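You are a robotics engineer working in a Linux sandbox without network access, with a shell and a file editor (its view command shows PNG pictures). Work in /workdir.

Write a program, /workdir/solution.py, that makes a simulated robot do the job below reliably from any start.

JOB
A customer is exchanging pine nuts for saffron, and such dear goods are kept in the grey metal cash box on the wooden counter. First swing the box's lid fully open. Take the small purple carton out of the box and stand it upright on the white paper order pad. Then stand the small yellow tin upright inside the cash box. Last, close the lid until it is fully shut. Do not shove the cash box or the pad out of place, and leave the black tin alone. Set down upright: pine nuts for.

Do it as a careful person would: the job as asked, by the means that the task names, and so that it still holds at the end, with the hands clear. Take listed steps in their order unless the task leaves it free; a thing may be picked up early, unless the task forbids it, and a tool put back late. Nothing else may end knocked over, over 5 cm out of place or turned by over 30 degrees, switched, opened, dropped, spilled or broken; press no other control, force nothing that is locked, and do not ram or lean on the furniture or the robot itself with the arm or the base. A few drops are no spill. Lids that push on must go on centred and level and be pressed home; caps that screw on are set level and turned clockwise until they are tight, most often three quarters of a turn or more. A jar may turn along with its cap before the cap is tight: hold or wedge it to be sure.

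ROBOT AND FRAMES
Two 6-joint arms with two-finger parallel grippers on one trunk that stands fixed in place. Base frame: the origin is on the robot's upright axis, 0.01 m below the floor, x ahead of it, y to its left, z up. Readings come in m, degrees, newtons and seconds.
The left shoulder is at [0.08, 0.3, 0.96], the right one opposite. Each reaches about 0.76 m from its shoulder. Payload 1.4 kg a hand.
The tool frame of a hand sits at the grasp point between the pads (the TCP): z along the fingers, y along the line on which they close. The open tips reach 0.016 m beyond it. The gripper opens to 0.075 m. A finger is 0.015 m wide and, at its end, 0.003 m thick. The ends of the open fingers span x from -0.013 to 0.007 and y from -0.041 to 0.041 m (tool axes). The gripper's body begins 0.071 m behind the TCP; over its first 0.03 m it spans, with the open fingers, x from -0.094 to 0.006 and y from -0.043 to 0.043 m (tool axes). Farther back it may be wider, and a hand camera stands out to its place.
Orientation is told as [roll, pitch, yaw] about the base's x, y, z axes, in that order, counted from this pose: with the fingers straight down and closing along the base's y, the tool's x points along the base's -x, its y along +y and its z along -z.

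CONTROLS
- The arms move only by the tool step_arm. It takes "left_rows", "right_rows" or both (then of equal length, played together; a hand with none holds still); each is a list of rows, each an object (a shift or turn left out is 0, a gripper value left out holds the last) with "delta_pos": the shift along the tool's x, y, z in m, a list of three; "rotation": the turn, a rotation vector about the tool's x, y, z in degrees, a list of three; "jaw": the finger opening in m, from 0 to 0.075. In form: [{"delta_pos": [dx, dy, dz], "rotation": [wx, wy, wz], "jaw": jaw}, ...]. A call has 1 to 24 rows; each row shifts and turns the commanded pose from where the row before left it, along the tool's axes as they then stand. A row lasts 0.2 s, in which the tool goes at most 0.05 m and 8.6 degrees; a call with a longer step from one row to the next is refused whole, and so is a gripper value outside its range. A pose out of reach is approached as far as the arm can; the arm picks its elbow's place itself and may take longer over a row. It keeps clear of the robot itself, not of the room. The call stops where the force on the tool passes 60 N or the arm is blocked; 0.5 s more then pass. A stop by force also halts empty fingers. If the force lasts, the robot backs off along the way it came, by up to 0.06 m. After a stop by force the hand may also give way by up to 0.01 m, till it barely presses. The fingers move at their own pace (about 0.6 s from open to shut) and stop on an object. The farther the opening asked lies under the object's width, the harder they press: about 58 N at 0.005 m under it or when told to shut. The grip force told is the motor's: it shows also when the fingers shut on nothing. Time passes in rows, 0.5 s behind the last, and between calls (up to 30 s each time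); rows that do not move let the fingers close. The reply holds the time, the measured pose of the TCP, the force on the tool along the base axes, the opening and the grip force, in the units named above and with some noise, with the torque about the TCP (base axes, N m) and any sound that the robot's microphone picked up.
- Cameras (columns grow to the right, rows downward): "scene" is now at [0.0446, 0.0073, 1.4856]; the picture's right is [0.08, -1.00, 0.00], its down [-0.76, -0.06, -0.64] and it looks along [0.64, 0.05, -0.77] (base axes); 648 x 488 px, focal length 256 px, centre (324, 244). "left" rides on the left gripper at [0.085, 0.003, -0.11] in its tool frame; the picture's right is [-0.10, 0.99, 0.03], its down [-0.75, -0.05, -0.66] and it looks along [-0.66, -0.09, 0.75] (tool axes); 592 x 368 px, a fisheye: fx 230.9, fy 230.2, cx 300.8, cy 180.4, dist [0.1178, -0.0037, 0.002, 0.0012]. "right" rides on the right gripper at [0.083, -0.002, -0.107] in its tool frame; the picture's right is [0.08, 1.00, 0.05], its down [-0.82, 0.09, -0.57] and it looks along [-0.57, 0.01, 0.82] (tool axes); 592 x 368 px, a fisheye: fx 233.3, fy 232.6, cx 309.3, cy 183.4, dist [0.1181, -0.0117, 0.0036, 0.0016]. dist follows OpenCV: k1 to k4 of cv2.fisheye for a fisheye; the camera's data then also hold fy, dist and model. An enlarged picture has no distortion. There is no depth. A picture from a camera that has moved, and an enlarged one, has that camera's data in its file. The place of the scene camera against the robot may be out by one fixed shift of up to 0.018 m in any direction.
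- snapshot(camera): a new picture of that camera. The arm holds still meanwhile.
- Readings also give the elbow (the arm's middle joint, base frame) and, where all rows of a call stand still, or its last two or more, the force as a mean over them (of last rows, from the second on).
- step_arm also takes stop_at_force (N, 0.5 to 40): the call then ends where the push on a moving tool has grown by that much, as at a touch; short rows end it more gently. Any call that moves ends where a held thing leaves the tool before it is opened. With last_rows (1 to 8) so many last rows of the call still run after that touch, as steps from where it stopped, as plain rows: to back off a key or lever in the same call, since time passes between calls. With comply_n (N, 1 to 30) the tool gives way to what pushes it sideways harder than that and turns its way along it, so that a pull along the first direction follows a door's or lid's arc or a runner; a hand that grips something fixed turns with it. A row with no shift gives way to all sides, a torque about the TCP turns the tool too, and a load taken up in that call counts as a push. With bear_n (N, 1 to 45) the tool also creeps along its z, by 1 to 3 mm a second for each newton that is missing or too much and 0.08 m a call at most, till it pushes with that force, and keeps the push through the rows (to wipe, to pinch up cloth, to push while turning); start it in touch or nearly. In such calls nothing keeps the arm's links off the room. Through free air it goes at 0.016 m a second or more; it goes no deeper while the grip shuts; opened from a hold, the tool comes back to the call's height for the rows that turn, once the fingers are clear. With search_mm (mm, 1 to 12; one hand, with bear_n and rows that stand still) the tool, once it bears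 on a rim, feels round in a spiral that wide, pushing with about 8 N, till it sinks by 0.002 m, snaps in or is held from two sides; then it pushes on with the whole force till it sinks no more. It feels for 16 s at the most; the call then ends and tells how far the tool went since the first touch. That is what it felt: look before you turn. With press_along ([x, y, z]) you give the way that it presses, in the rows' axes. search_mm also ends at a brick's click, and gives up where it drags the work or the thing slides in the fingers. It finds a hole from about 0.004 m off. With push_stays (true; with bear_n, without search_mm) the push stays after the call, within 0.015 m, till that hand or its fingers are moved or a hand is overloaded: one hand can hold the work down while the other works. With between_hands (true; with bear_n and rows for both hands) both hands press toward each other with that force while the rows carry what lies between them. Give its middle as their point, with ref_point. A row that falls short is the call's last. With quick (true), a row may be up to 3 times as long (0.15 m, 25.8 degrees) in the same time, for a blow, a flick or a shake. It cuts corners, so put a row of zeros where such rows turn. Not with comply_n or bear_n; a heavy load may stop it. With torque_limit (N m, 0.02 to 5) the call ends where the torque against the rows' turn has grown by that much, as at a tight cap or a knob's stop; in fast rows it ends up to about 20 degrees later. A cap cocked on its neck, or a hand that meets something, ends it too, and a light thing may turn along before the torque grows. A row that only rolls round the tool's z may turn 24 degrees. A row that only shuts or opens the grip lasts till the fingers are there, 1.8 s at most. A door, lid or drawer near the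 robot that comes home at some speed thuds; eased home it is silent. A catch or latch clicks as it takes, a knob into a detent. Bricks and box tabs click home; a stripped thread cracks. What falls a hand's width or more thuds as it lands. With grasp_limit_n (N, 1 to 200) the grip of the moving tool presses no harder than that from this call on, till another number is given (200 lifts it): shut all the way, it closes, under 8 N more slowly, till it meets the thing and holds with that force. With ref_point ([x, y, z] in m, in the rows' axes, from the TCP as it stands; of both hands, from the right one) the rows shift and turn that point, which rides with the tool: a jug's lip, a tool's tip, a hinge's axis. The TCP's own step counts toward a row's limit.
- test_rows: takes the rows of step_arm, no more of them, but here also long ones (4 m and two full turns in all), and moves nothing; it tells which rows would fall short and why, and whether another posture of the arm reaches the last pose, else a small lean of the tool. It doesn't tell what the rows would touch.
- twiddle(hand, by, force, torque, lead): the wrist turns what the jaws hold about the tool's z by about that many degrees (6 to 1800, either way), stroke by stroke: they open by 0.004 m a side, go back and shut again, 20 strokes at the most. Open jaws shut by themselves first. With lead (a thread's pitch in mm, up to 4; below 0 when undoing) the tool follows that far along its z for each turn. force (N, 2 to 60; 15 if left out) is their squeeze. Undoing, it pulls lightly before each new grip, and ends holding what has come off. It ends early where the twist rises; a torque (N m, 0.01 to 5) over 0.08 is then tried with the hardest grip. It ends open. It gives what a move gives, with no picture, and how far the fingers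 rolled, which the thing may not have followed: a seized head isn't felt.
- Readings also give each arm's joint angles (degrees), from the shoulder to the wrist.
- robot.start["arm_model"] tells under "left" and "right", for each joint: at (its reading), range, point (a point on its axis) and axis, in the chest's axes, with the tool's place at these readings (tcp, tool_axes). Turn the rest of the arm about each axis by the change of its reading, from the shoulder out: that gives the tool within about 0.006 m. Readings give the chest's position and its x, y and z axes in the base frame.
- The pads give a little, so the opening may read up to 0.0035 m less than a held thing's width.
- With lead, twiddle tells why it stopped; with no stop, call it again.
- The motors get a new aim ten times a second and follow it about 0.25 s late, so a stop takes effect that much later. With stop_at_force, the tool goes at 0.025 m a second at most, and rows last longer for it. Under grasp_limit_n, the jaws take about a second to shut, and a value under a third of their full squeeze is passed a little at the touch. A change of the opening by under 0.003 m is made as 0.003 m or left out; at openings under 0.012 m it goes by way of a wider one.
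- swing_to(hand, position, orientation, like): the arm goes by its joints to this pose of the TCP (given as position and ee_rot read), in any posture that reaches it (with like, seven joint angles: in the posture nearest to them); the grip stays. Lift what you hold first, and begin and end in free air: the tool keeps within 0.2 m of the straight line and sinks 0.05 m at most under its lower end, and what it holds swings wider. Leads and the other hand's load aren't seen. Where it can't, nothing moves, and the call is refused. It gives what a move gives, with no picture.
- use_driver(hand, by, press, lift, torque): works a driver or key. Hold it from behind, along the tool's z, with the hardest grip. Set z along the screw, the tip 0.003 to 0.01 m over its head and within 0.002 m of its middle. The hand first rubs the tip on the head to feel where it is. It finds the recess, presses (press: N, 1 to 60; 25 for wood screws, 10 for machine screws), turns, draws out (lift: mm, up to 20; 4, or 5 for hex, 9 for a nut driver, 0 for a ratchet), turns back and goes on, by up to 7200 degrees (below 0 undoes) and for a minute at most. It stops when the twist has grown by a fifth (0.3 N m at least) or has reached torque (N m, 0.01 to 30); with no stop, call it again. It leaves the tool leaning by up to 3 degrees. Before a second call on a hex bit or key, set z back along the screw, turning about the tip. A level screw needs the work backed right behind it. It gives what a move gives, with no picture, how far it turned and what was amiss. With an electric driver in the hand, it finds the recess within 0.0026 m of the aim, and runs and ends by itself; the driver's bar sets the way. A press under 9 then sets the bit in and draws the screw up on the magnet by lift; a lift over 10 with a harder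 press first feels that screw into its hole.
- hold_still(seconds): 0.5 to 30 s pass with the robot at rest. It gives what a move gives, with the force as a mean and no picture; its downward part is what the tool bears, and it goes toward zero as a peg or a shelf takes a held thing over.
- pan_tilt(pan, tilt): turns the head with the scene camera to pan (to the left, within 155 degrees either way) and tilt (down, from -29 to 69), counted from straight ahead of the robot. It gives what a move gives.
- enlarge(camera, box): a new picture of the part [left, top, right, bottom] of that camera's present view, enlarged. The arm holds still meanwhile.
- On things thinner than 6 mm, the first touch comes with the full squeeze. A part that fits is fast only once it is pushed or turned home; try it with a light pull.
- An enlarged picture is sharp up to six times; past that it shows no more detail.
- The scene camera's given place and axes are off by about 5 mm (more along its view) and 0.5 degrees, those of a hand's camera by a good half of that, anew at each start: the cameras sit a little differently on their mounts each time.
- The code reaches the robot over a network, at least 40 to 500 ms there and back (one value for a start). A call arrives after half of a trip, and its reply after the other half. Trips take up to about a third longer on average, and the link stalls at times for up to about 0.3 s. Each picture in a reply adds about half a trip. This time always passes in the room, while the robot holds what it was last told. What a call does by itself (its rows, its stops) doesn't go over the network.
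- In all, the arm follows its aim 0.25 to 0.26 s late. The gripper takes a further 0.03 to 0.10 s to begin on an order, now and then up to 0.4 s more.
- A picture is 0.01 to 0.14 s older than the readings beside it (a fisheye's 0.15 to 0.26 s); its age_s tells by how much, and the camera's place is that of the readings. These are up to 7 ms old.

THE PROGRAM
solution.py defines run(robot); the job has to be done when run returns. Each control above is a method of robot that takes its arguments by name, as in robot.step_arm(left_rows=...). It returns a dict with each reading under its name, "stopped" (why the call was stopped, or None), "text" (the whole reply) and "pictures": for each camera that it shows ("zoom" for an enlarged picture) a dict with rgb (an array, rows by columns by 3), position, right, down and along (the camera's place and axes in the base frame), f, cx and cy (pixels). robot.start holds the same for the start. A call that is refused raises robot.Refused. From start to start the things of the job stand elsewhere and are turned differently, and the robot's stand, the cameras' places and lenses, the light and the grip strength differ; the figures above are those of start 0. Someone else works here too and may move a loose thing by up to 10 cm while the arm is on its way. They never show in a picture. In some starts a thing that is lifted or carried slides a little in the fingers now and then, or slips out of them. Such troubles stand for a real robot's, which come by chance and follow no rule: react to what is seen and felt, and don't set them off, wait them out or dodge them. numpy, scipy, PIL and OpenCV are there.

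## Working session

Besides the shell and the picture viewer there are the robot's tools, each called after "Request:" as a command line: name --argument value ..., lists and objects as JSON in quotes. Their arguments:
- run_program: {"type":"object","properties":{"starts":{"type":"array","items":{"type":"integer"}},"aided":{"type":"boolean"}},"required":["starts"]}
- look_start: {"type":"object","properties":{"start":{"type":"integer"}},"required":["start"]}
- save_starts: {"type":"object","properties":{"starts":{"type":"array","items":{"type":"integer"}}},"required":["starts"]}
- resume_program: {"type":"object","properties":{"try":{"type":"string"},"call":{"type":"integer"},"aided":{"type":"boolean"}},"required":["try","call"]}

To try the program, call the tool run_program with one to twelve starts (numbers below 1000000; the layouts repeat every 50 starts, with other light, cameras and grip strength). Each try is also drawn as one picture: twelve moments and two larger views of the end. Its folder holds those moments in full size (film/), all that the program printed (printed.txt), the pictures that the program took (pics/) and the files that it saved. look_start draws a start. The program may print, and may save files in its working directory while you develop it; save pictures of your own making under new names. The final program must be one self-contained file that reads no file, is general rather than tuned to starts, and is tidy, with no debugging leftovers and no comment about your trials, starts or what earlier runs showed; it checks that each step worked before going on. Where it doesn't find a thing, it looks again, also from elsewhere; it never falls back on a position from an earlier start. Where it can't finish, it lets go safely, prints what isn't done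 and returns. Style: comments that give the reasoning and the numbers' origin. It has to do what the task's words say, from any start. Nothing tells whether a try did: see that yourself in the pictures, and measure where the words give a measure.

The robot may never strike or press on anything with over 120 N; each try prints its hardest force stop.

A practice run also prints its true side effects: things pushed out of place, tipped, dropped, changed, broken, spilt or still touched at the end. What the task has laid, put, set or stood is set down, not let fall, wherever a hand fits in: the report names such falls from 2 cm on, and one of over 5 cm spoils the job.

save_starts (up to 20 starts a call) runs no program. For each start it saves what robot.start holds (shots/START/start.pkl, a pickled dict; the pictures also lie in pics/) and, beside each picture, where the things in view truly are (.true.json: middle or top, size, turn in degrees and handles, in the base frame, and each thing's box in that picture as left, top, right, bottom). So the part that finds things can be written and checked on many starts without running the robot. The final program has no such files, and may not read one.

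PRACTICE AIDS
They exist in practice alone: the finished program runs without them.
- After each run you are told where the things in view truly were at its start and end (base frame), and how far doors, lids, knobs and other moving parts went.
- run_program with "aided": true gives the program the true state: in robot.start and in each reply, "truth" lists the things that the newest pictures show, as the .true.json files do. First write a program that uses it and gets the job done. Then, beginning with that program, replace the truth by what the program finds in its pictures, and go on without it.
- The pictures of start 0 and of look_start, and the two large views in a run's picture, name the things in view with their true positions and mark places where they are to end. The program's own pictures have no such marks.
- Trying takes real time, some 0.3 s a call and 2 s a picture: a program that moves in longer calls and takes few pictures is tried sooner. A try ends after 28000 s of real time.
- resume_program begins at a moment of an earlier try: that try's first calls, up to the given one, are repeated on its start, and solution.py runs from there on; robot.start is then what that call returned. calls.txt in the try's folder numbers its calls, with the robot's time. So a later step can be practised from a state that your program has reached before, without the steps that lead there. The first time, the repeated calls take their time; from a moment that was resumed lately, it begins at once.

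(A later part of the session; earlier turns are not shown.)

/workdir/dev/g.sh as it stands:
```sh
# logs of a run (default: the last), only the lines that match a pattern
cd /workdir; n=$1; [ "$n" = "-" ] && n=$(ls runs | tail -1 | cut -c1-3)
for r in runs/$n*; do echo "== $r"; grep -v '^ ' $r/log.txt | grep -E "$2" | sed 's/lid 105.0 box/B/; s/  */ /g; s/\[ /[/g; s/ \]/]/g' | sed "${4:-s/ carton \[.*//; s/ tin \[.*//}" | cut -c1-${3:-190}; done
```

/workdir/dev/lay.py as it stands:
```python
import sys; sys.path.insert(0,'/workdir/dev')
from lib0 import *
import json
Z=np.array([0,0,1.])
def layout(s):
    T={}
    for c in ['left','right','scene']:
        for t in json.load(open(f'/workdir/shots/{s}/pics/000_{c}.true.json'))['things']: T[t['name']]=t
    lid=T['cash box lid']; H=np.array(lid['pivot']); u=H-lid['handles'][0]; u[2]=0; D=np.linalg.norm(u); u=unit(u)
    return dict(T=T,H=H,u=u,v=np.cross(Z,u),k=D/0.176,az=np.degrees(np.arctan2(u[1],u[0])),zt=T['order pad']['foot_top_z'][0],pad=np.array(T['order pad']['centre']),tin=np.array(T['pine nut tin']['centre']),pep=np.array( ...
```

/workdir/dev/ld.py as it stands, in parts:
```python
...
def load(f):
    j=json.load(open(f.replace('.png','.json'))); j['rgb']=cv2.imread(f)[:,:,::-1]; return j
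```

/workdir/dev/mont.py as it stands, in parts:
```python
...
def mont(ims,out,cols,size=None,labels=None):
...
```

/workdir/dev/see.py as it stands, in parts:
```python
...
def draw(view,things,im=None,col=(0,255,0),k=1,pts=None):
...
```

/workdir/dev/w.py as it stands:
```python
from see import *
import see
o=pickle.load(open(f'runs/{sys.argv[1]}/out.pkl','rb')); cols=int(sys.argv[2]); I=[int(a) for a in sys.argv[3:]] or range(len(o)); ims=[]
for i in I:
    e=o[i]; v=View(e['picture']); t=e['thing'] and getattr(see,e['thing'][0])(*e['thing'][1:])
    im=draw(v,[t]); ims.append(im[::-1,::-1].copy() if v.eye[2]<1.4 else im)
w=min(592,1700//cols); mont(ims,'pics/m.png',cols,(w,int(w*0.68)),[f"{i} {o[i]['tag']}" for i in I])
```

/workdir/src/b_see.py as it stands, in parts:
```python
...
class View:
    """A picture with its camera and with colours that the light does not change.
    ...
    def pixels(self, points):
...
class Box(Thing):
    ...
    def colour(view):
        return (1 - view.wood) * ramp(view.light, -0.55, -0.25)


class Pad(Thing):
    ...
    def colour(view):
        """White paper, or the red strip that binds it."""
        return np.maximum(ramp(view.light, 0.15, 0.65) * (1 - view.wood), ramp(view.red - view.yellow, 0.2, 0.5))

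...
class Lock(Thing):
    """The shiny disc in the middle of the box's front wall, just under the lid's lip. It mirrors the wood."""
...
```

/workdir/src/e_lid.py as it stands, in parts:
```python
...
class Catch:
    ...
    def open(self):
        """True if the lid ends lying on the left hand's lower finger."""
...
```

Request:
run_program --starts '[103,104,107,113,116,117,118,119]' --aided true

```text
start 103: the program ran to its end; ended at 454 s after 271 calls; force stops 0; side effects: none; picture: runs/094_start103/film.png
truly, at the start (base frame, m): cash box lid middle [0.505, 0.123, 0.969], turned to -0.0 degrees (shut 0.0, open 105.0); saffron carton middle [0.488, 0.122, 0.928], turned 91.0 degrees; order pad middle [0.597, -0.168, 0.899], turned -45.0 degrees; pine nut tin middle [0.432, -0.118, 0.924], turned 15.0 degrees; pepper tin middle [0.387, -0.269, 0.924], turned 87.0 degrees; cash box middle [0.507, 0.123, 0.921], turned -89.0 degrees; cash register drawer middle [0.627, -0.498, 0.93], slid to 0.0 (shut 0.0, open 0.24); cash register void key middle [0.615, -0.348, 1.064], slid to -0.0 (shut 0.0, open 0.004); cash register drawer release key middle [0.616, -0.4, 1.064], slid to -0.0 (shut 0.0, open 0.004); cash register total key middle [0.619, -0.504, 1.064], slid to -0.0 (shut 0.0, open 0.004); cash register bag key middle [0.665, -0.347, 1.064], slid to -0.0 (shut 0.0, open 0.004); cash register juice key middle [0.666, -0.399, 1.064], slid to -0.0 (shut 0.0, open 0.004); cash register chestnuts key middle [0.667, -0.451, 1.064], slid to -0.0 (shut 0.0, open 0.004); cash register parsley key middle [0.669, -0.502, 1.064], slid to -0.0 (shut 0.0, open 0.004)
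truly, at the end (base frame, m): cash box lid middle [0.513, 0.124, 0.969], turned to -0.0 degrees (shut 0.0, open 105.0); saffron carton middle [0.596, -0.168, 0.933], turned 18.0 degrees; order pad middle [0.597, -0.168, 0.899], turned -45.0 degrees; pine nut tin middle [0.517, 0.116, 0.928], turned 46.0 degrees; cash box top [0.515, 0.124, 0.899], turned -89.0 degrees; pepper tin middle [0.387, -0.269, 0.924], turned 87.0 degrees; cash register drawer release key middle [0.616, -0.4, 1.064], slid to -0.0 (shut 0.0, open 0.004); cash register void key middle [0.615, -0.348, 1.064], slid to -0.0 (shut 0.0, open 0.004); cash register total key middle [0.619, -0.504, 1.064], slid to -0.0 (shut 0.0, open 0.004); cash register juice key middle [0.666, -0.399, 1.064], slid to -0.0 (shut 0.0, open 0.004); cash register chestnuts key middle [0.667, -0.451, 1.064], slid to -0.0 (shut 0.0, open 0.004); cash register bag key middle [0.665, -0.347, 1.064], slid to -0.0 (shut 0.0, open 0.004); cash register parsley key middle [0.669, -0.502, 1.064], slid to -0.0 (shut 0.0, open 0.004); cash register drawer middle [0.627, -0.498, 0.93], slid to 0.0 (shut 0.0, open 0.24); cash register wine key middle [0.716, -0.397, 1.064], slid to -0.0 (shut 0.0, open 0.004); cash register oil key middle [0.717, -0.449, 1.064], slid to -0.0 (shut 0.0, open 0.004)
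truly, parts that move: cash box lid turns from 0 (shut) to 105 (open) degrees: -0 at the start, -0 to 105 on the way, -0 at the end; cash register drawer slides from 0 (shut) to 240 (open) mm: 0 at the start, 0 to 0 on the way, 0 at the end; cash register void key slides from 0 (shut) to 4 (open) mm: -0 at the start, -0 to -0 on the way, -0 at the end; cash register drawer release key slides from 0 (shut) to 4 (open) mm: -0 at the start, -0 to -0 on the way, -0 at the end; cash register total key slides from 0 (shut) to 4 (open) mm: -0 at the start, -0 to -0 on the way, -0 at the end; cash register bag key slides from 0 (shut) to 4 (open) mm: -0 at the start, -0 to -0 on the way, -0 at the end; cash register juice key slides from 0 (shut) to 4 (open) mm: -0 at the start, -0 to -0 on the way, -0 at the end; cash register chestnuts key slides from 0 (shut) to 4 (open) mm: -0 at the start, -0 to -0 on the way, -0 at the end
Done.

start 104: the program ran to its end; ended at 383 s after 264 calls; force stops 0; side effects: none; picture: runs/094_start104/film.png
truly, at the start (base frame, m): cash box lid middle [0.654, 0.168, 0.99], turned to -0.0 degrees (shut 0.0, open 105.0); saffron carton middle [0.635, 0.168, 0.944], turned 90.0 degrees; order pad middle [0.662, -0.06, 0.914], turned -57.0 degrees; pine nut tin middle [0.493, -0.117, 0.939], turned 6.0 degrees; pepper tin middle [0.489, -0.195, 0.939], turned 89.0 degrees; cash box middle [0.656, 0.168, 0.938], turned -90.0 degrees; cash register drawer middle [0.721, -0.411, 0.944], slid to 0.0 (shut 0.0, open 0.24)
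truly, at the end (base frame, m): cash box lid middle [0.66, 0.174, 0.99], turned to -0.0 degrees (shut 0.0, open 105.0); saffron carton middle [0.639, -0.064, 0.948], turned 61.0 degrees; order pad middle [0.662, -0.06, 0.914], turned -57.0 degrees; pine nut tin middle [0.663, 0.173, 0.944], turned 67.0 degrees; cash box top [0.662, 0.174, 0.914], turned -92.0 degrees; pepper tin middle [0.489, -0.195, 0.939], turned 89.0 degrees; cash register total key middle [0.712, -0.417, 1.078], slid to -0.0 (shut 0.0, open 0.004)
truly, parts that move: cash box lid turns from 0 (shut) to 105 (open) degrees: -0 at the start, -0 to 105 on the way, -0 at the end; cash register drawer slides from 0 (shut) to 240 (open) mm: 0 at the start, 0 to 0 on the way, 0 at the end; cash register drawer release key slides from 0 (shut) to 4 (open) mm: -0 at the start, -0 to -0 on the way, -0 at the end; cash register void key slides from 0 (shut) to 4 (open) mm: -0 at the start, -0 to -0 on the way, -0 at the end; cash register total key slides from 0 (shut) to 4 (open) mm: -0 at the start, -0 to -0 on the way, -0 at the end; cash register juice key slides from 0 (shut) to 4 (open) mm: -0 at the start, -0 to -0 on the way, -0 at the end; cash register chestnuts key slides from 0 (shut) to 4 (open) mm: -0 at the start, -0 to -0 on the way, -0 at the end; cash register bag key slides from 0 (shut) to 4 (open) mm: -0 at the start, -0 to -0 on the way, -0 at the end
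Done.

start 107: the program ran to its end; ended at 423 s after 333 calls; force stops 0; side effects: none; picture: runs/094_start107/film.png
truly, at the start (base frame, m): cash box lid middle [0.581, 0.03, 0.965], turned to -0.0 degrees (shut 0.0, open 105.0); saffron carton middle [0.565, 0.028, 0.926], turned 95.0 degrees; order pad middle [0.631, -0.208, 0.896], turned 97.0 degrees; pine nut tin middle [0.529, -0.283, 0.921], turned -80.0 degrees; pepper tin middle [0.439, -0.346, 0.921], turned 68.0 degrees; cash box middle [0.584, 0.03, 0.917], turned -85.0 degrees; cash register void key middle [0.671, -0.401, 1.061], slid to -0.0 (shut 0.0, open 0.004); cash register drawer release key middle [0.672, -0.453, 1.061], slid to -0.0 (shut 0.0, open 0.004)
truly, at the end (base frame, m): cash box lid middle [0.6, 0.033, 0.965], turned to -0.0 degrees (shut 0.0, open 105.0); saffron carton middle [0.634, -0.195, 0.93], turned 86.0 degrees; order pad middle [0.631, -0.208, 0.896], turned 97.0 degrees; pine nut tin middle [0.591, -0.016, 0.925], turned -6.0 degrees; cash box top [0.602, 0.033, 0.896], turned -89.0 degrees; pepper tin middle [0.439, -0.346, 0.921], turned 68.0 degrees; cash register void key middle [0.671, -0.401, 1.061], slid to -0.0 (shut 0.0, open 0.004); cash register drawer release key middle [0.672, -0.453, 1.061], slid to -0.0 (shut 0.0, open 0.004); cash register total key middle [0.674, -0.557, 1.061], slid to -0.0 (shut 0.0, open 0.004); cash register bag key middle [0.721, -0.4, 1.061], slid to -0.0 (shut 0.0, open 0.004); cash register juice key middle [0.722, -0.452, 1.061], slid to -0.0 (shut 0.0, open 0.004)
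truly, parts that move: cash box lid turns from 0 (shut) to 105 (open) degrees: -0 at the start, -0 to 105 on the way, -0 at the end; cash register void key slides from 0 (shut) to 4 (open) mm: -0 at the start, -0 to -0 on the way, -0 at the end; cash register drawer release key slides from 0 (shut) to 4 (open) mm: -0 at the start, -0 to -0 on the way, -0 at the end; cash register bag key slides from 0 (shut) to 4 (open) mm: -0 at the start, -0 to -0 on the way, -0 at the end; cash register total key slides from 0 (shut) to 4 (open) mm: -0 at the start, -0 to -0 on the way, -0 at the end; cash register juice key slides from 0 (shut) to 4 (open) mm: -0 at the start, -0 to -0 on the way, -0 at the end; cash register granita key slides from 0 (shut) to 4 (open) mm: -0 at the start, -0 to -0 on the way, -0 at the end; cash register wine key slides from 0 (shut) to 4 (open) mm: -0 at the start, -0 to -0 on the way, -0 at the end
Done.

start 113: the program ran to its end; ended at 442 s after 320 calls; force stops 0; side effects: none; picture: runs/094_start113/film.png
truly, at the start (base frame, m): cash box lid middle [0.548, 0.096, 0.979], turned to -0.0 degrees (shut 0.0, open 105.0); saffron carton middle [0.531, 0.091, 0.939], turned 107.0 degrees; order pad middle [0.582, -0.228, 0.908], turned 36.0 degrees; pine nut tin middle [0.425, -0.197, 0.934], turned -165.0 degrees; pepper tin middle [0.444, -0.285, 0.934], turned 131.0 degrees; cash box middle [0.55, 0.097, 0.93], turned -73.0 degrees; cash register void key middle [0.666, -0.359, 1.072], slid to -0.0 (shut 0.0, open 0.004); cash register drawer release key middle [0.67, -0.411, 1.072], slid to -0.0 (shut 0.0, open 0.004); cash register drawer middle [0.686, -0.508, 0.938], slid to 0.0 (shut 0.0, open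 0.24)
truly, at the end (base frame, m): cash box lid middle [0.559, 0.101, 0.979], turned to -0.0 degrees (shut 0.0, open 105.0); saffron carton middle [0.575, -0.226, 0.943], turned -178.0 degrees; order pad middle [0.583, -0.228, 0.908], turned 36.0 degrees; pine nut tin middle [0.546, 0.089, 0.938], turned -93.0 degrees; pepper tin middle [0.444, -0.285, 0.934], turned 131.0 degrees; cash register drawer release key middle [0.67, -0.411, 1.072], slid to -0.0 (shut 0.0, open 0.004); cash register void key middle [0.666, -0.359, 1.072], slid to -0.0 (shut 0.0, open 0.004); cash register total key middle [0.679, -0.515, 1.072], slid to -0.0 (shut 0.0, open 0.004); cash register juice key middle [0.72, -0.407, 1.072], slid to -0.0 (shut 0.0, open 0.004); cash register bag key middle [0.715, -0.355, 1.072], slid to -0.0 (shut 0.0, open 0.004); cash register chestnuts key middle [0.724, -0.459, 1.072], slid to -0.0 (shut 0.0, open 0.004); cash register drawer middle [0.686, -0.508, 0.938], slid to 0.0 (shut 0.0, open 0.24)
truly, parts that move: cash box lid turns from 0 (shut) to 105 (open) degrees: -0 at the start, -0 to 105 on the way, -0 at the end; cash register void key slides from 0 (shut) to 4 (open) mm: -0 at the start, -0 to -0 on the way, -0 at the end; cash register drawer release key slides from 0 (shut) to 4 (open) mm: -0 at the start, -0 to -0 on the way, -0 at the end; cash register drawer slides from 0 (shut) to 240 (open) mm: 0 at the start, 0 to 0 on the way, 0 at the end; cash register bag key slides from 0 (shut) to 4 (open) mm: -0 at the start, -0 to -0 on the way, -0 at the end; cash register juice key slides from 0 (shut) to 4 (open) mm: -0 at the start, -0 to -0 on the way, -0 at the end; cash register total key slides from 0 (shut) to 4 (open) mm: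 -0 at the start, -0 to -0 on the way, -0 at the end; cash register chestnuts key slides from 0 (shut) to 4 (open) mm: -0 at the start, -0 to -0 on the way, -0 at the end
Done.

start 116: the program ran to its end; ended at 114 s after 110 calls; force stops 0; side effects: none; picture: runs/094_start116/film.png
truly, at the start (base frame, m): cash box lid middle [0.548, -0.015, 0.98], turned to -0.0 degrees (shut 0.0, open 105.0); saffron carton middle [0.53, -0.013, 0.938], turned 83.0 degrees; order pad middle [0.636, -0.28, 0.909], turned -109.0 degrees; pine nut tin middle [0.487, -0.195, 0.933], turned -74.0 degrees; pepper tin middle [0.411, -0.385, 0.933], turned 100.0 degrees; cash box middle [0.55, -0.016, 0.931], turned -97.0 degrees; cash register void key middle [0.658, -0.41, 1.073], slid to -0.0 (shut 0.0, open 0.004); cash register drawer release key middle [0.655, -0.462, 1.073], slid to -0.0 (shut 0.0, open 0.004); cash register drawer middle [0.658, -0.56, 0.939], slid to 0.0 (shut 0.0, open 0.24)
truly, at the end (base frame, m): cash box lid middle [0.549, -0.016, 0.98], turned to -0.0 degrees (shut 0.0, open 105.0); saffron carton middle [0.532, -0.014, 0.938], turned 83.0 degrees; order pad middle [0.636, -0.28, 0.909], turned -109.0 degrees; pine nut tin middle [0.487, -0.195, 0.933], turned -74.0 degrees; pepper tin middle [0.411, -0.385, 0.933], turned 100.0 degrees; cash register drawer release key middle [0.655, -0.462, 1.073], slid to -0.0 (shut 0.0, open 0.004); cash register void key middle [0.658, -0.41, 1.073], slid to -0.0 (shut 0.0, open 0.004); cash register total key middle [0.649, -0.566, 1.073], slid to -0.0 (shut 0.0, open 0.004); cash register juice key middle [0.705, -0.465, 1.073], slid to -0.0 (shut 0.0, open 0.004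); cash register chestnuts key middle [0.702, -0.517, 1.073], slid to -0.0 (shut 0.0, open 0.004); cash register bag key middle [0.708, -0.413, 1.073], slid to -0.0 (shut 0.0, open 0.004); cash register drawer middle [0.658, -0.56, 0.939], slid to 0.0 (shut 0.0, open 0.24); cash register parsley key middle [0.699, -0.569, 1.073], slid to -0.0 (shut 0.0, open 0.004)
truly, parts that move: cash box lid turns from 0 (shut) to 105 (open) degrees: -0 at the start, -0 to -0 on the way, -0 at the end; cash register void key slides from 0 (shut) to 4 (open) mm: -0 at the start, -0 to -0 on the way, -0 at the end; cash register drawer release key slides from 0 (shut) to 4 (open) mm: -0 at the start, -0 to -0 on the way, -0 at the end; cash register drawer slides from 0 (shut) to 240 (open) mm: 0 at the start, 0 to 0 on the way, 0 at the end; cash register bag key slides from 0 (shut) to 4 (open) mm: -0 at the start, -0 to -0 on the way, -0 at the end; cash register total key slides from 0 (shut) to 4 (open) mm: -0 at the start, -0 to -0 on the way, -0 at the end; cash register juice key slides from 0 (shut) to 4 (open) mm: -0 at the start, -0 to -0 on the way, -0 at the end; cash register chestnuts key slides from 0 (shut) to 4 (open) mm: -0 at the start, -0 to -0 on the way, -0 at the end
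Not done: open the lid, stand the carton on the pad, stand the tin in the box, shut the lid (the finger does not meet the cash box).

start 117: the program ran to its end; ended at 462 s after 338 calls; force stops 0; side effects: none; picture: runs/094_start117/film.png
truly, at the start (base frame, m): cash box lid middle [0.597, 0.074, 0.976], turned to -0.0 degrees (shut 0.0, open 105.0); saffron carton middle [0.579, 0.074, 0.931], turned 90.0 degrees; order pad middle [0.65, -0.253, 0.901], turned 60.0 degrees; pine nut tin middle [0.532, -0.221, 0.926], turned 5.0 degrees; pepper tin middle [0.407, -0.305, 0.926], turned 47.0 degrees; cash box middle [0.6, 0.074, 0.924], turned -90.0 degrees; cash register drawer release key middle [0.627, -0.478, 1.065], slid to -0.0 (shut 0.0, open 0.004); cash register total key middle [0.616, -0.582, 1.065], slid to -0.0 (shut 0.0, open 0.004); cash register void key middle [0.632, -0.426, 1.065], slid to -0.0 (shut 0.0, open 0.004); cash register drawer middle [0.625, -0.576, 0.931], slid to 0.0 (shut 0.0, open 0.24); cash register chestnuts key middle [0.671, -0.535, 1.065], slid to -0.0 (shut 0.0, open 0.004); cash register juice key middle [0.677, -0.483, 1.065], slid to -0.0 (shut 0.0, open 0.004)
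truly, at the end (base frame, m): cash box lid middle [0.607, 0.074, 0.976], turned to -0.0 degrees (shut 0.0, open 105.0); saffron carton middle [0.658, -0.258, 0.935], turned 13.0 degrees; order pad middle [0.65, -0.253, 0.901], turned 60.0 degrees; pine nut tin middle [0.605, 0.043, 0.93], turned 25.0 degrees; cash box top [0.61, 0.074, 0.901], turned -92.0 degrees; pepper tin middle [0.407, -0.305, 0.926], turned 47.0 degrees; cash register drawer release key middle [0.627, -0.478, 1.065], slid to -0.0 (shut 0.0, open 0.004); cash register void key middle [0.632, -0.426, 1.065], slid to -0.0 (shut 0.0, open 0.004); cash register total key middle [0.616, -0.582, 1.065], slid to -0.0 (shut 0.0, open 0.004); cash register juice key middle [0.677, -0.483, 1.065], slid to -0.0 (shut 0.0, open 0.004); cash register bag key middle [0.682, -0.431, 1.065], slid to -0.0 (shut 0.0, open 0.004); cash register chestnuts key middle [0.671, -0.535, 1.065], slid to -0.0 (shut 0.0, open 0.004); cash register parsley key middle [0.666, -0.587, 1.065], slid to -0.0 (shut 0.0, open 0.004); cash register drawer middle [0.625, -0.576, 0.931], slid to 0.0 (shut 0.0, open 0.24)
truly, parts that move: cash box lid turns from 0 (shut) to 105 (open) degrees: -0 at the start, -0 to 105 on the way, -0 at the end; cash register drawer release key slides from 0 (shut) to 4 (open) mm: -0 at the start, -0 to -0 on the way, -0 at the end; cash register total key slides from 0 (shut) to 4 (open) mm: -0 at the start, -0 to -0 on the way, -0 at the end; cash register void key slides from 0 (shut) to 4 (open) mm: -0 at the start, -0 to -0 on the way, -0 at the end; cash register drawer slides from 0 (shut) to 240 (open) mm: 0 at the start, 0 to 0 on the way, 0 at the end; cash register chestnuts key slides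 from 0 (shut) to 4 (open) mm: -0 at the start, -0 to -0 on the way, -0 at the end; cash register juice key slides from 0 (shut) to 4 (open) mm: -0 at the start, -0 to -0 on the way, -0 at the end; cash register bag key slides from 0 (shut) to 4 (open) mm: -0 at the start, -0 to -0 on the way, -0 at the end
Done.

start 118: the program ran to its end; ended at 362 s after 247 calls; force stops 0; side effects: none; picture: runs/094_start118/film.png
truly, at the start (base frame, m): cash box lid middle [0.583, 0.092, 0.98], turned to -0.0 degrees (shut 0.0, open 105.0); saffron carton middle [0.566, 0.092, 0.941], turned 90.0 degrees; order pad middle [0.651, -0.196, 0.911], turned 125.0 degrees; pine nut tin middle [0.413, -0.135, 0.937], turned 121.0 degrees; pepper tin middle [0.443, -0.31, 0.937], turned 81.0 degrees; cash box middle [0.585, 0.092, 0.932], turned -90.0 degrees; cash register void key middle [0.672, -0.348, 1.075], slid to -0.0 (shut 0.0, open 0.004); cash register drawer release key middle [0.672, -0.4, 1.075], slid to -0.0 (shut 0.0, open 0.004); cash register drawer middle [0.682, -0.498, 0.941], slid to 0.0 (shut 0.0, open 0.24)
truly, at the end (base frame, m): cash box lid middle [0.595, 0.089, 0.98], turned to -0.0 degrees (shut 0.0, open 105.0); saffron carton middle [0.655, -0.199, 0.945], turned 90.0 degrees; order pad middle [0.652, -0.196, 0.911], turned 125.0 degrees; pine nut tin middle [0.605, 0.085, 0.941], turned 152.0 degrees; cash box top [0.597, 0.089, 0.91], turned -90.0 degrees; pepper tin middle [0.443, -0.31, 0.937], turned 81.0 degrees; cash register drawer release key middle [0.672, -0.4, 1.075], slid to -0.0 (shut 0.0, open 0.004); cash register void key middle [0.672, -0.348, 1.075], slid to -0.0 (shut 0.0, open 0.004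); cash register total key middle [0.674, -0.504, 1.075], slid to -0.0 (shut 0.0, open 0.004); cash register drawer middle [0.682, -0.498, 0.941], slid to 0.0 (shut 0.0, open 0.24); cash register juice key middle [0.722, -0.399, 1.075], slid to -0.0 (shut 0.0, open 0.004); cash register chestnuts key middle [0.723, -0.451, 1.075], slid to -0.0 (shut 0.0, open 0.004)
truly, parts that move: cash box lid turns from 0 (shut) to 105 (open) degrees: -0 at the start, -0 to 105 on the way, -0 at the end; cash register void key slides from 0 (shut) to 4 (open) mm: -0 at the start, -0 to -0 on the way, -0 at the end; cash register drawer release key slides from 0 (shut) to 4 (open) mm: -0 at the start, -0 to -0 on the way, -0 at the end; cash register drawer slides from 0 (shut) to 240 (open) mm: 0 at the start, 0 to 0 on the way, 0 at the end; cash register total key slides from 0 (shut) to 4 (open) mm: -0 at the start, -0 to -0 on the way, -0 at the end; cash register bag key slides from 0 (shut) to 4 (open) mm: -0 at the start, -0 to -0 on the way, -0 at the end; cash register juice key slides from 0 (shut) to 4 (open) mm: -0 at the start, -0 to -0 on the way, -0 at the end; cash register chestnuts key slides from 0 (shut) to 4 (open) mm: -0 at the start, -0 to -0 on the way, -0 at the end
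Done.

start 119: the program ran to its end; ended at 543 s after 337 calls; force stops 0; side effects: none; picture: runs/094_start119/film.png
truly, at the start (base frame, m): cash box lid middle [0.564, 0.117, 0.979], turned to -0.0 degrees (shut 0.0, open 105.0); saffron carton middle [0.547, 0.113, 0.941], turned 104.0 degrees; order pad middle [0.553, -0.156, 0.91], turned 161.0 degrees; pine nut tin middle [0.42, 0.05, 0.936], turned -53.0 degrees; pepper tin middle [0.412, -0.254, 0.936], turned 83.0 degrees; cash box middle [0.566, 0.117, 0.931], turned -76.0 degrees; cash register drawer middle [0.647, -0.448, 0.94], slid to 0.0 (shut 0.0, open 0.24); cash register drawer release key middle [0.638, -0.35, 1.075], slid to -0.0 (shut 0.0, open 0.004); cash register void key middle [0.638, -0.298, 1.075], slid to -0.0 (shut 0.0, open 0.004); cash register total key middle [0.639, -0.454, 1.075], slid to -0.0 (shut 0.0, open 0.004); cash register juice key middle [0.688, -0.35, 1.075], slid to -0.0 (shut 0.0, open 0.004); cash register chestnuts key middle [0.689, -0.402, 1.075], slid to -0.0 (shut 0.0, open 0.004); cash register bag key middle [0.688, -0.298, 1.075], slid to -0.0 (shut 0.0, open 0.004); cash register parsley key middle [0.689, -0.454, 1.075], slid to -0.0 (shut 0.0, open 0.004)
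truly, at the end (base frame, m): cash box lid middle [0.576, 0.12, 0.979], turned to -0.0 degrees (shut 0.0, open 105.0); saffron carton middle [0.555, -0.155, 0.945], turned 90.0 degrees; order pad middle [0.553, -0.156, 0.91], turned 161.0 degrees; pine nut tin middle [0.574, 0.12, 0.94], turned -23.0 degrees; cash box top [0.578, 0.12, 0.91], turned -78.0 degrees; pepper tin middle [0.412, -0.254, 0.936], turned 83.0 degrees; cash register total key middle [0.639, -0.454, 1.075], slid to -0.0 (shut 0.0, open 0.004); cash register drawer release key middle [0.638, -0.35, 1.075], slid to -0.0 (shut 0.0, open 0.004); cash register void key middle [0.638, -0.298, 1.075], slid to -0.0 (shut 0.0, open 0.004); cash register drawer middle [0.647, -0.448, 0.94], slid to 0.0 (shut 0.0, open 0.24); cash register parsley key middle [0.689, -0.454, 1.075], slid to -0.0 (shut 0.0, open 0.004); cash register chestnuts key middle [0.689, -0.402, 1.075], slid to -0.0 (shut 0.0, open 0.004); cash register juice key middle [0.688, -0.35, 1.075], slid to -0.0 (shut 0.0, open 0.004); cash register bag key middle [0.688, -0.298, 1.075], slid to -0.0 (shut 0.0, open 0.004)
truly, parts that move: cash box lid turns from 0 (shut) to 105 (open) degrees: -0 at the start, -0 to 105 on the way, -0 at the end; cash register drawer slides from 0 (shut) to 240 (open) mm: 0 at the start, 0 to 0 on the way, 0 at the end; cash register drawer release key slides from 0 (shut) to 4 (open) mm: -0 at the start, -0 to -0 on the way, -0 at the end; cash register void key slides from 0 (shut) to 4 (open) mm: -0 at the start, -0 to -0 on the way, -0 at the end; cash register total key slides from 0 (shut) to 4 (open) mm: -0 at the start, -0 to -0 on the way, -0 at the end; cash register juice key slides from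 0 (shut) to 4 (open) mm: -0 at the start, -0 to -0 on the way, -0 at the end; cash register chestnuts key slides from 0 (shut) to 4 (open) mm: -0 at the start, -0 to -0 on the way, -0 at the end; cash register bag key slides from 0 (shut) to 4 (open) mm: -0 at the start, -0 to -0 on the way, -0 at the end
Done.
```

```bash
cd /workdir && cp -r src old/src_094; cut -c1-170 runs/094_start116/log.txt; for s in 103 104 107 113 117 118 119; do sh dev/g.sh 094_start$s 'plan|!!|pull [0-9]+ False|pushed|lip |gripped' 130 ; done; python dev/w.py 094_start116 3 5 6 7
```

```text
#7 see order pad [ 0.621 -0.281  0.9  ] -18.67 0.9792  score 0.7917 || lid -0.0 box 0,0 y0 t0 carton [0.53, -0.013, 0.938] t0 y83 tin [0.487, -0.195, 0.933] t0 y-74
#10 see cash box [ 0.535 -0.021  0.9  ] -7.28 0.9606  score 0.9083 || lid -0.0 box 0,0 y0 t0
#13 see cash box [ 0.535 -0.021  0.9  ] -7.261 0.9602  score 0.9 || lid -0.0 box 0,0 y0 t0
#14 see head lock [ 0.455 -0.01   0.919] -7.261 0.9602  score 0.8021 || lid -0.0 box 0,0 y0 t0
#15 spread 6 -25 || lid -0.0 box 0,0 y0 t0
#18 see yellow tin [ 0.474 -0.197  0.9  ] -3.852e-06 0.969  score 0.8917 || lid -0.0 box 0,0 y0 t0
#23 see lock [ 0.452 -0.008  0.946] -7.261 0.9602  score 0.5276 || lid -0.0 box 0,0 y0 t0
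#23 lock shift [ 0.2  1.7 26.7] 0.5276 || lid -0.0 box 0,0 y0 t0
#51 touched 2.2 [ 3.9 -0.9  3.7] || lid -0.0 box 2,-1 y0 t0 carton [0.532, -0.014, 0.938] t0 y83
#54 see lock [ 0.455 -0.011  0.948] -7.261 0.9602  score 0.416 || lid -0.0 box 2,-1 y0 t0
#54 lock shift [-0.211 -1.653  1.667] 0.416 || lid -0.0 box 2,-1 y0 t0
#54 touch height -0.01996 || lid -0.0 box 2,-1 y0 t0
#62 see lock [ 0.453 -0.03   0.973] -7.261 0.9602  score 0.5055 || lid -0.0 box 2,-1 y0 t0
#62 lock shift [ -2.5 -19.8  25. ] 0.5055 || lid -0.0 box 2,-1 y0 t0
#110 end || lid -0.0 box 2,-1 y0 t0
== runs/094_start103
#86 lip 0.0075 [1.6 3.7 6.3] || lid 0.1 box 5,1 y0 t1
#132 pushed [7. 0. 0.] || B 7,1 y0 t0
#141 plan direct 41 40.56 ('right', 0.0328) [49.5 12.6 93.4 90.6 55.] [59.6 -16.1 94.2 15. 55.] || B 7,1 y0 t0
#164 gripped 0.0335 0.0328 || B 7,1 y0 t0
#197 plan direct 11 10.57 ('left', 0.045) [43.2 -11.7 93.6 -45. 40.] [51.1 11.9 94. -15. 40.] || B 7,1 y0 t0
#221 gripped 0.0441 0.045 || B 7,1 y0 t0
#251 pushed [0.333 0.033 0.] || B 7,1 y0 t0
#267 !! None ['heard: click'] || lid -0.0 box 8,1 y0 t0
== runs/094_start104
#81 lip 0.0087 [0.1 4.1 4.1] || lid 0.0 box 5,2 y-1 t0
#130 pushed [10.5 5. 0.] || B 10,2 y-2 t0
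#139 plan direct 71 70.84 ('left', 0.0657) [64.3 16.9 94.6 -4.1 60.] [63.8 -6.7 95.4 -30. 60.] || B 10,2 y-2 t0
#164 gripped 0.0672 0.0657 || B 10,2 y-2 t0
#189 plan direct 32 32.3 ('left', 0.0469) [49.9 -12.6 93.9 -60. 55.] [66.8 16.9 94.3 0. 55.] || B 10,2 y-2 t0
#216 gripped 0.044 0.0469 || B 10,2 y-2 t0
#244 pushed [-1.133 -0.01 0.] || B 10,2 y-2 t0
#261 !! None ['heard: click'] || lid -0.0 box 6,6 y-2 t0
== runs/094_start107
#73 lip 0 [6.1 -0.6 -7.] || lid -0.0 box 6,0 y-1 t0
#100 lip 0 [0. 1.3 3.4] || lid -0.0 box 11,2 y-2 t0
#124 lip 0.008 [-0.3 3.8 -4.6] || lid 0.1 box 16,3 y-4 t0
#174 pushed [17.8 7.3 0.] || B 18,2 y-4 t0
#183 plan direct 29 28.78 ('right', 0.0633) [56.5 -2.4 93.6 0.9 45.] [62.3 -20.6 94.3 0. 45.] || B 18,2 y-4 t0
#204 !! range right -6.699 [34.2 62. 12.3 65.8 -22.8 24.9] || B 18,2 y-4 t0
#233 gripped 0.0643 0.0633 || B 18,2 y-4 t0
#261 plan direct 28 28.43 ('right', 0.046) [52.3 -28.3 93.8 -45. 55.] [58. 0.7 94.1 30. 55.] || B 18,2 y-4 t0
#286 gripped 0.0416 0.046 || B 18,2 y-4 t0
#312 pushed [-0.56 0.64 0.] || B 18,2 y-4 t0
#329 !! None ['heard: click'] || lid -0.0 box 18,3 y-4 t0
== runs/094_start113
#86 lip 0.0081 [-0.2 3. 1.9] || lid 0.0 box 6,3 y-1 t1
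#133 pushed [8.1 7.6 0.] || B 9,5 y-2 t0
#142 plan direct 57 52.2 ('left', 0.0348) [57.7 4.2 93.8 -71.3 55.] [47.6 -8.3 93.8 -15. 55.] || B 9,5 y-2 t0
#164 gripped 0.0358 0.0348 || B 9,5 y-2 t0
#193 plan direct 10 9.568 ('right', 0.0346) [47.3 -8. 93.7 -16.8 32.] [57.2 -22.1 94.5 0. 32.] || B 9,5 y-2 t0
#215 gripped 0.0355 0.0346 || B 9,5 y-2 t0
#243 plan direct 30 30.5 ('left', 0.0468) [42.3 -19.1 93.8 -60. 55.] [55.3 10.9 94.2 15. 55.] || B 9,5 y-2 t0
#268 gripped 0.0442 0.0468 || B 9,5 y-2 t0
#299 pushed [-0.28 -0.709 0.] || B 9,5 y-2 t0
#316 !! None ['heard: click'] || lid -0.0 box 11,5 y-2 t0
== runs/094_start117
#93 lip 0.0081 [-0.3 4.3 -1.1] || lid -0.0 box 3,1 y-1 t0
#144 pushed [11.8 1.7 0.] || B 11,-1 y-3 t0
#153 plan direct inf 65.75 ('left', 0.0638) [58.1 8.1 93.6 -2.6 45.] [47.5 -8.5 93.6 -45. 45.] || B 11,-1 y-3 t0
#176 gripped 0.0652 0.0638 || B 11,-1 y-3 t0
#204 plan direct 17 17.24 ('right', 0.0338) [48. -8.2 93.6 44.6 50.] [63.6 -24. 94.4 15. 50.] || B 11,-1 y-3 t0
#212 plan direct 17 17.26 ('right', 0.0338) [48. -8.2 93.6 44.7 50.] [63.6 -24. 94.4 15. 50.] || B 11,-1 y-3 t0
#236 gripped 0.0347 0.0338 || B 11,-1 y-3 t0
#267 plan direct 23 22.53 ('right', 0.0463) [51.9 -20.9 93.8 -0. 55.] [59.3 5.3 94.2 15. 55.] || B 11,-1 y-3 t0
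#291 gripped 0.0442 0.0463 || B 11,-1 y-3 t0
#317 pushed [0.133 0.001 0.] || B 11,-1 y-3 t0
#334 !! None ['heard: click'] || lid -0.0 box 10,0 y-2 t0
== runs/094_start118
#64 lip 0.0076 [0.4 3.2 1.] || lid 0.0 box 4,0 y0 t0
#113 pushed [13.7 -3.3 0.] || B 12,-5 y-2 t0
#122 plan direct 65 65.15 ('right', 0.0671) [59. 8. 94.7 -1.8 60.] [66.2 -21.2 95.5 -0. 60.] || B 12,-5 y-2 t0
#144 gripped 0.0664 0.0671 || B 12,-5 y-2 t0
#176 plan direct 28 28.5 ('left', 0.0484) [42.8 -14.9 94.1 -45. 45.] [61.9 7.7 94.4 -15. 45.] || B 12,-5 y-2 t0
#199 gripped 0.0443 0.0484 || B 12,-5 y-2 t0
#226 pushed [-1.333 1.668 0.] || B 12,-5 y-2 t0
#243 !! None ['heard: click'] || lid -0.0 box 12,-3 y0 t0
== runs/094_start119
#18 plan direct 34 33.51 ('right', 0.048) [41.7 4.5 94. 45. 25.] [43.9 -11.6 94. 30. 25.] || lid -0.0 box 0,0 y0 t0
#38 gripped 0.0455 0.048 || lid -0.0 box 0,0 y0 t0
#128 lip 0.0074 [-0.3 3.1 6.6] || lid 0.0 box 5,2 y-1 t0
#178 pushed [6.8 2.5 0.] || B 8,2 y-1 t0
#187 plan direct 60 60.14 ('right', 0.0665) [59.9 6.3 94.6 15.5 60.] [53.3 -16.3 95.4 0. 60.] || B 8,2 y-1 t0
#210 gripped 0.0676 0.0665 || B 8,2 y-1 t0
#211 !! stopped in row 8 (right hand): the held thing left the tool; the commanded pose is now the measured one [] || B 8,2 y-1 t0
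#217 plan direct 60 59.95 ('right', 0.0666) [59.5 6. 94.7 14.2 60.] [53.3 -16.3 95.4 0. 60.] || B 8,2 y-1 t0
#241 gripped 0.0676 0.0666 || B 8,2 y-1 t0
#273 plan direct 17 16.51 ('left', 0.048) [44.4 -11.7 94. -45. 45.] [56.8 11.1 94.4 0. 45.] || B 8,2 y-1 t0
#298 gripped 0.0441 0.048 || B 8,2 y-1 t0
#316 pushed [0.158 0.877 0.] || B 8,2 y-1 t0
#333 !! None ['heard: click'] || lid -0.0 box 12,3 y-2 t0
```

View /workdir/runs/094_start116/film.png

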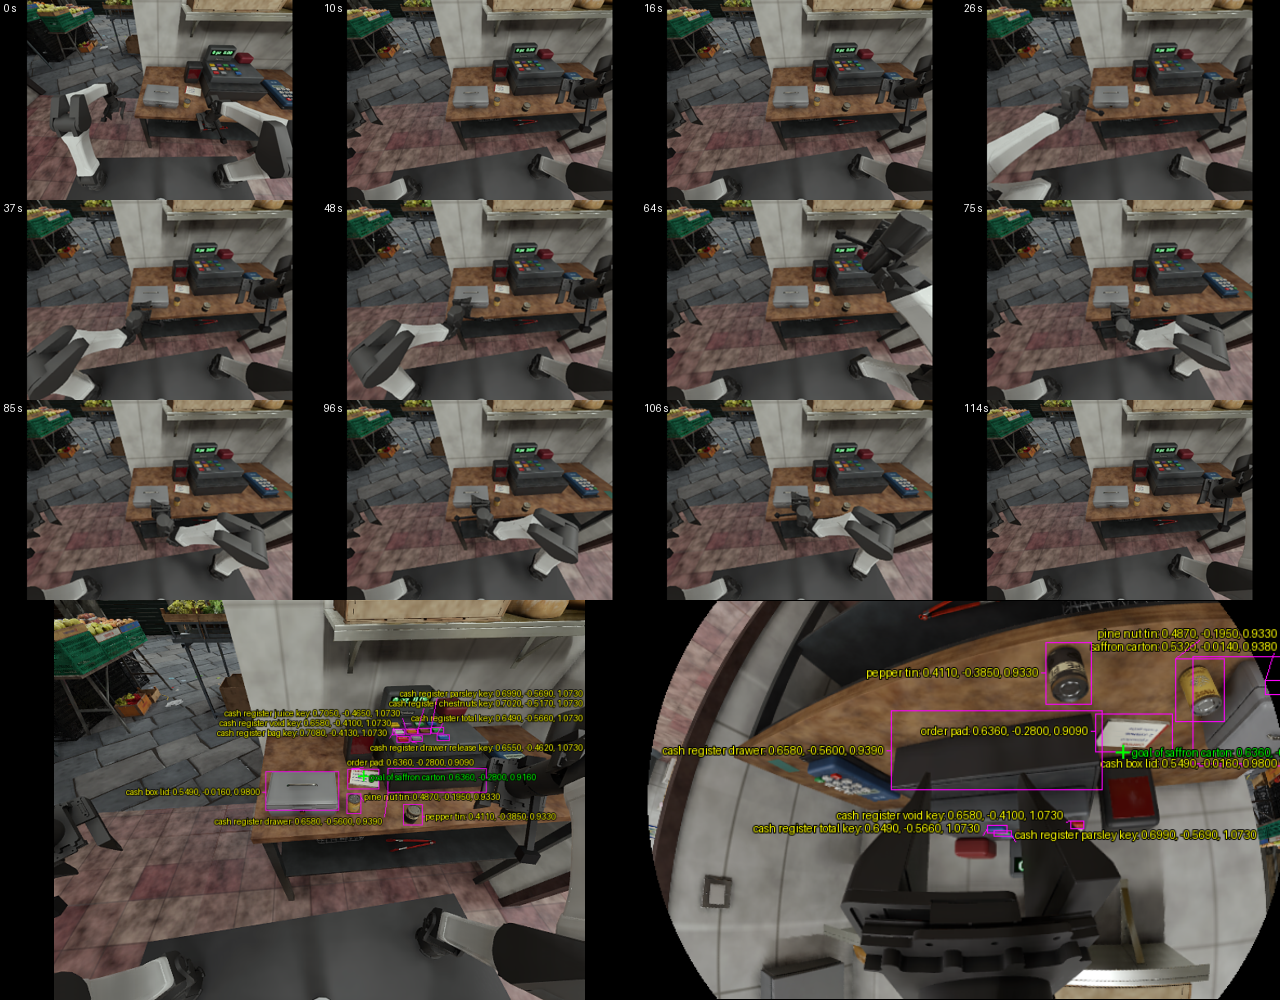

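```bash
cd /workdir && cat > dev/t42.py <<'E'
from see import *
import glob
ims=[];N=[]
for r in sys.argv[1:]:
    for x in pickle.load(open('runs/'+r+'/out.pkl','rb')):
        if x['tag']=='lock':
            v=View(x['picture']); t=Lock(*x['thing'][1:]); k=2; print(r,v.grey,v.wood_tint)
            for im in (draw(v,[t],k=k),cv2.resize(np.uint8(255*np.dstack([Lock.colour(v)]*3)),None,fx=k,fy=k)):
                im=np.pad(im,((300,300),(300,300),(0,0))); u,w=np.int32(np.array(v.pixels(t.middle))*k)+300
                ims.append(im[w-190:w+190,u-190:u+190].copy()); N.append(f"{r[-3:]} {x['n']}")
mont(ims,'pics/m.png',6,(280,280),N)
E
python dev/t42.py 094_start116 094_start107; grep -h "lock shift" runs/08[5-9]*/log.txt runs/09[24]*/log.txt | sed 's/.*\] //; s/ ||.*//' | cut -c1-4 | tr '\n' ' '; sh dev/g.sh 094_start107 'lock shift|touched|lip ' 120;  sh dev/g.sh 092_start107 'lock shift|touched|lip ' 120
```

```text
094_start116 [0.02 0.03] [0.26 0.28]
094_start116 [0.02 0.03] [0.27 0.27]
094_start116 [-0.06  0.01] [0.27 0.34]
094_start107 [-0.02 -0.08] [0.25 0.34]
094_start107 [-0.02 -0.08] [0.25 0.33]
094_start107 [-0.04  0.06] [0.29 0.3 ]
094_start107 [-0.04  0.06] [0.29 0.31]
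094_start107 [-0.04  0.06] [0.29 0.3 ]
0.82 0.61 0.37 0.81 0.55 0.52 0.81 0.59 0.55 0.66 0.62 0.48 0.91 0.70 0.52 0.83 0.76 0.29 0.59 0.71 0.51 0.61 0.74 0.71 0.60 0.86 0.82 0.72 0.56 0.42 0.65 0.87 0.78 0.26 0.46 0.85 0.65 0.76 0.91 0.73 0.31 0.89 0.70 0.59 0.88 0.72 0.67 0.87 0.62 0.55 0.85 0.81 0.27 0.51 0.71 0.52 0.47 0.82 0.72 0.34 0.54 0.88 0.57 0.52 0.40 0.49 0.51 0.85 0.70 0.70 0.84 0.51 0.68 0.64 0.63 0.60 0.49 0.70 0.92 0.77 0.27 0.90 0.79 0.43 0.88 0.66 0.50 0.90 0.64 0.69 0.85 0.66 0.66 0.61 0.56 0.52 0.41 0.50 0.88 0.74 0.66 0.80 0.79 0.60 0.67 0.61 0.47 == runs/094_start107
#22 lock shift [0.1 -1.7 -6.7] 0.9073 || lid -0.0 box 0,0 y0 t0
#56 touched 2 [17.8 -0.9 3.6] || lid -0.0 box 1,-1 y0 t0
#59 lock shift [-0.3 3.3 -5.] 0.6471 || lid -0.0 box 1,-1 y0 t0
#67 lock shift [0.4 -5. 28.3] 0.6972 || lid -0.0 box 1,-1 y0 t0
#72 touched 1.6 [-25.7 2.8 -11.9] || lid -0.0 box 6,0 y-1 t0
#73 lip 0 [6.1 -0.6 -7.] || lid -0.0 box 6,0 y-1 t0
#77 lock shift [-1.6 19.9 6.7] 0.8582 || lid -0.0 box 7,0 y-1 t0
#99 touched 2.2 [9.2 2.9 10.6] || lid -0.0 box 11,1 y-2 t0
#100 lip 0 [0. 1.3 3.4] || lid -0.0 box 11,2 y-2 t0
#104 lock shift [-0.137 1.661 0.] 0.6656 || lid -0.0 box 11,2 y-2 t0
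#123 touched 2 [9.6 3.7 2.2] || lid -0.0 box 14,3 y-3 t0
#124 lip 0.008 [-0.3 3.8 -4.6] || lid 0.1 box 16,3 y-4 t0
== runs/092_start107
#22 lock shift [0. 0. -5.] 0.8591 || lid -0.0 box 0,0 y0 t0
#56 touched 1.2 [17.2 -0.7 3.6] || lid -0.0 box 0,-1 y0 t0
#59 lock shift [-0.1 1.7 -6.7] 0.7016 || lid -0.0 box 0,-1 y0 t0
#67 lock shift [0.4 -5. 28.3] 0.7081 || lid -0.0 box 0,-1 y0 t0
#71 touched 1 [-23.1 -0.9 -21.] || lid -0.0 box 2,0 y0 t0
#72 lip 0 [3.9 0. -15.5] || lid -0.0 box 2,0 y0 t0
#76 lock shift [-1.5 18.3 6.7] 0.8473 || lid -0.0 box 3,1 y-1 t0
#94 touched 0.6 [1. 0.2 11.8] || lid -0.0 box 4,1 y-1 t0
#95 lip 0 [0.5 -0.8 6.2] || lid -0.0 box 4,1 y-1 t0
#99 lock shift [-0.3 3.3 0.] 0.5126 || lid -0.0 box 4,1 y-1 t0
#119 touched 2 [9.3 2. 2.6] || lid -0.0 box 7,2 y-2 t0
#120 lip 0.008 [-0.6 1.5 -3.5] || lid 0.1 box 8,3 y-2 t0
```

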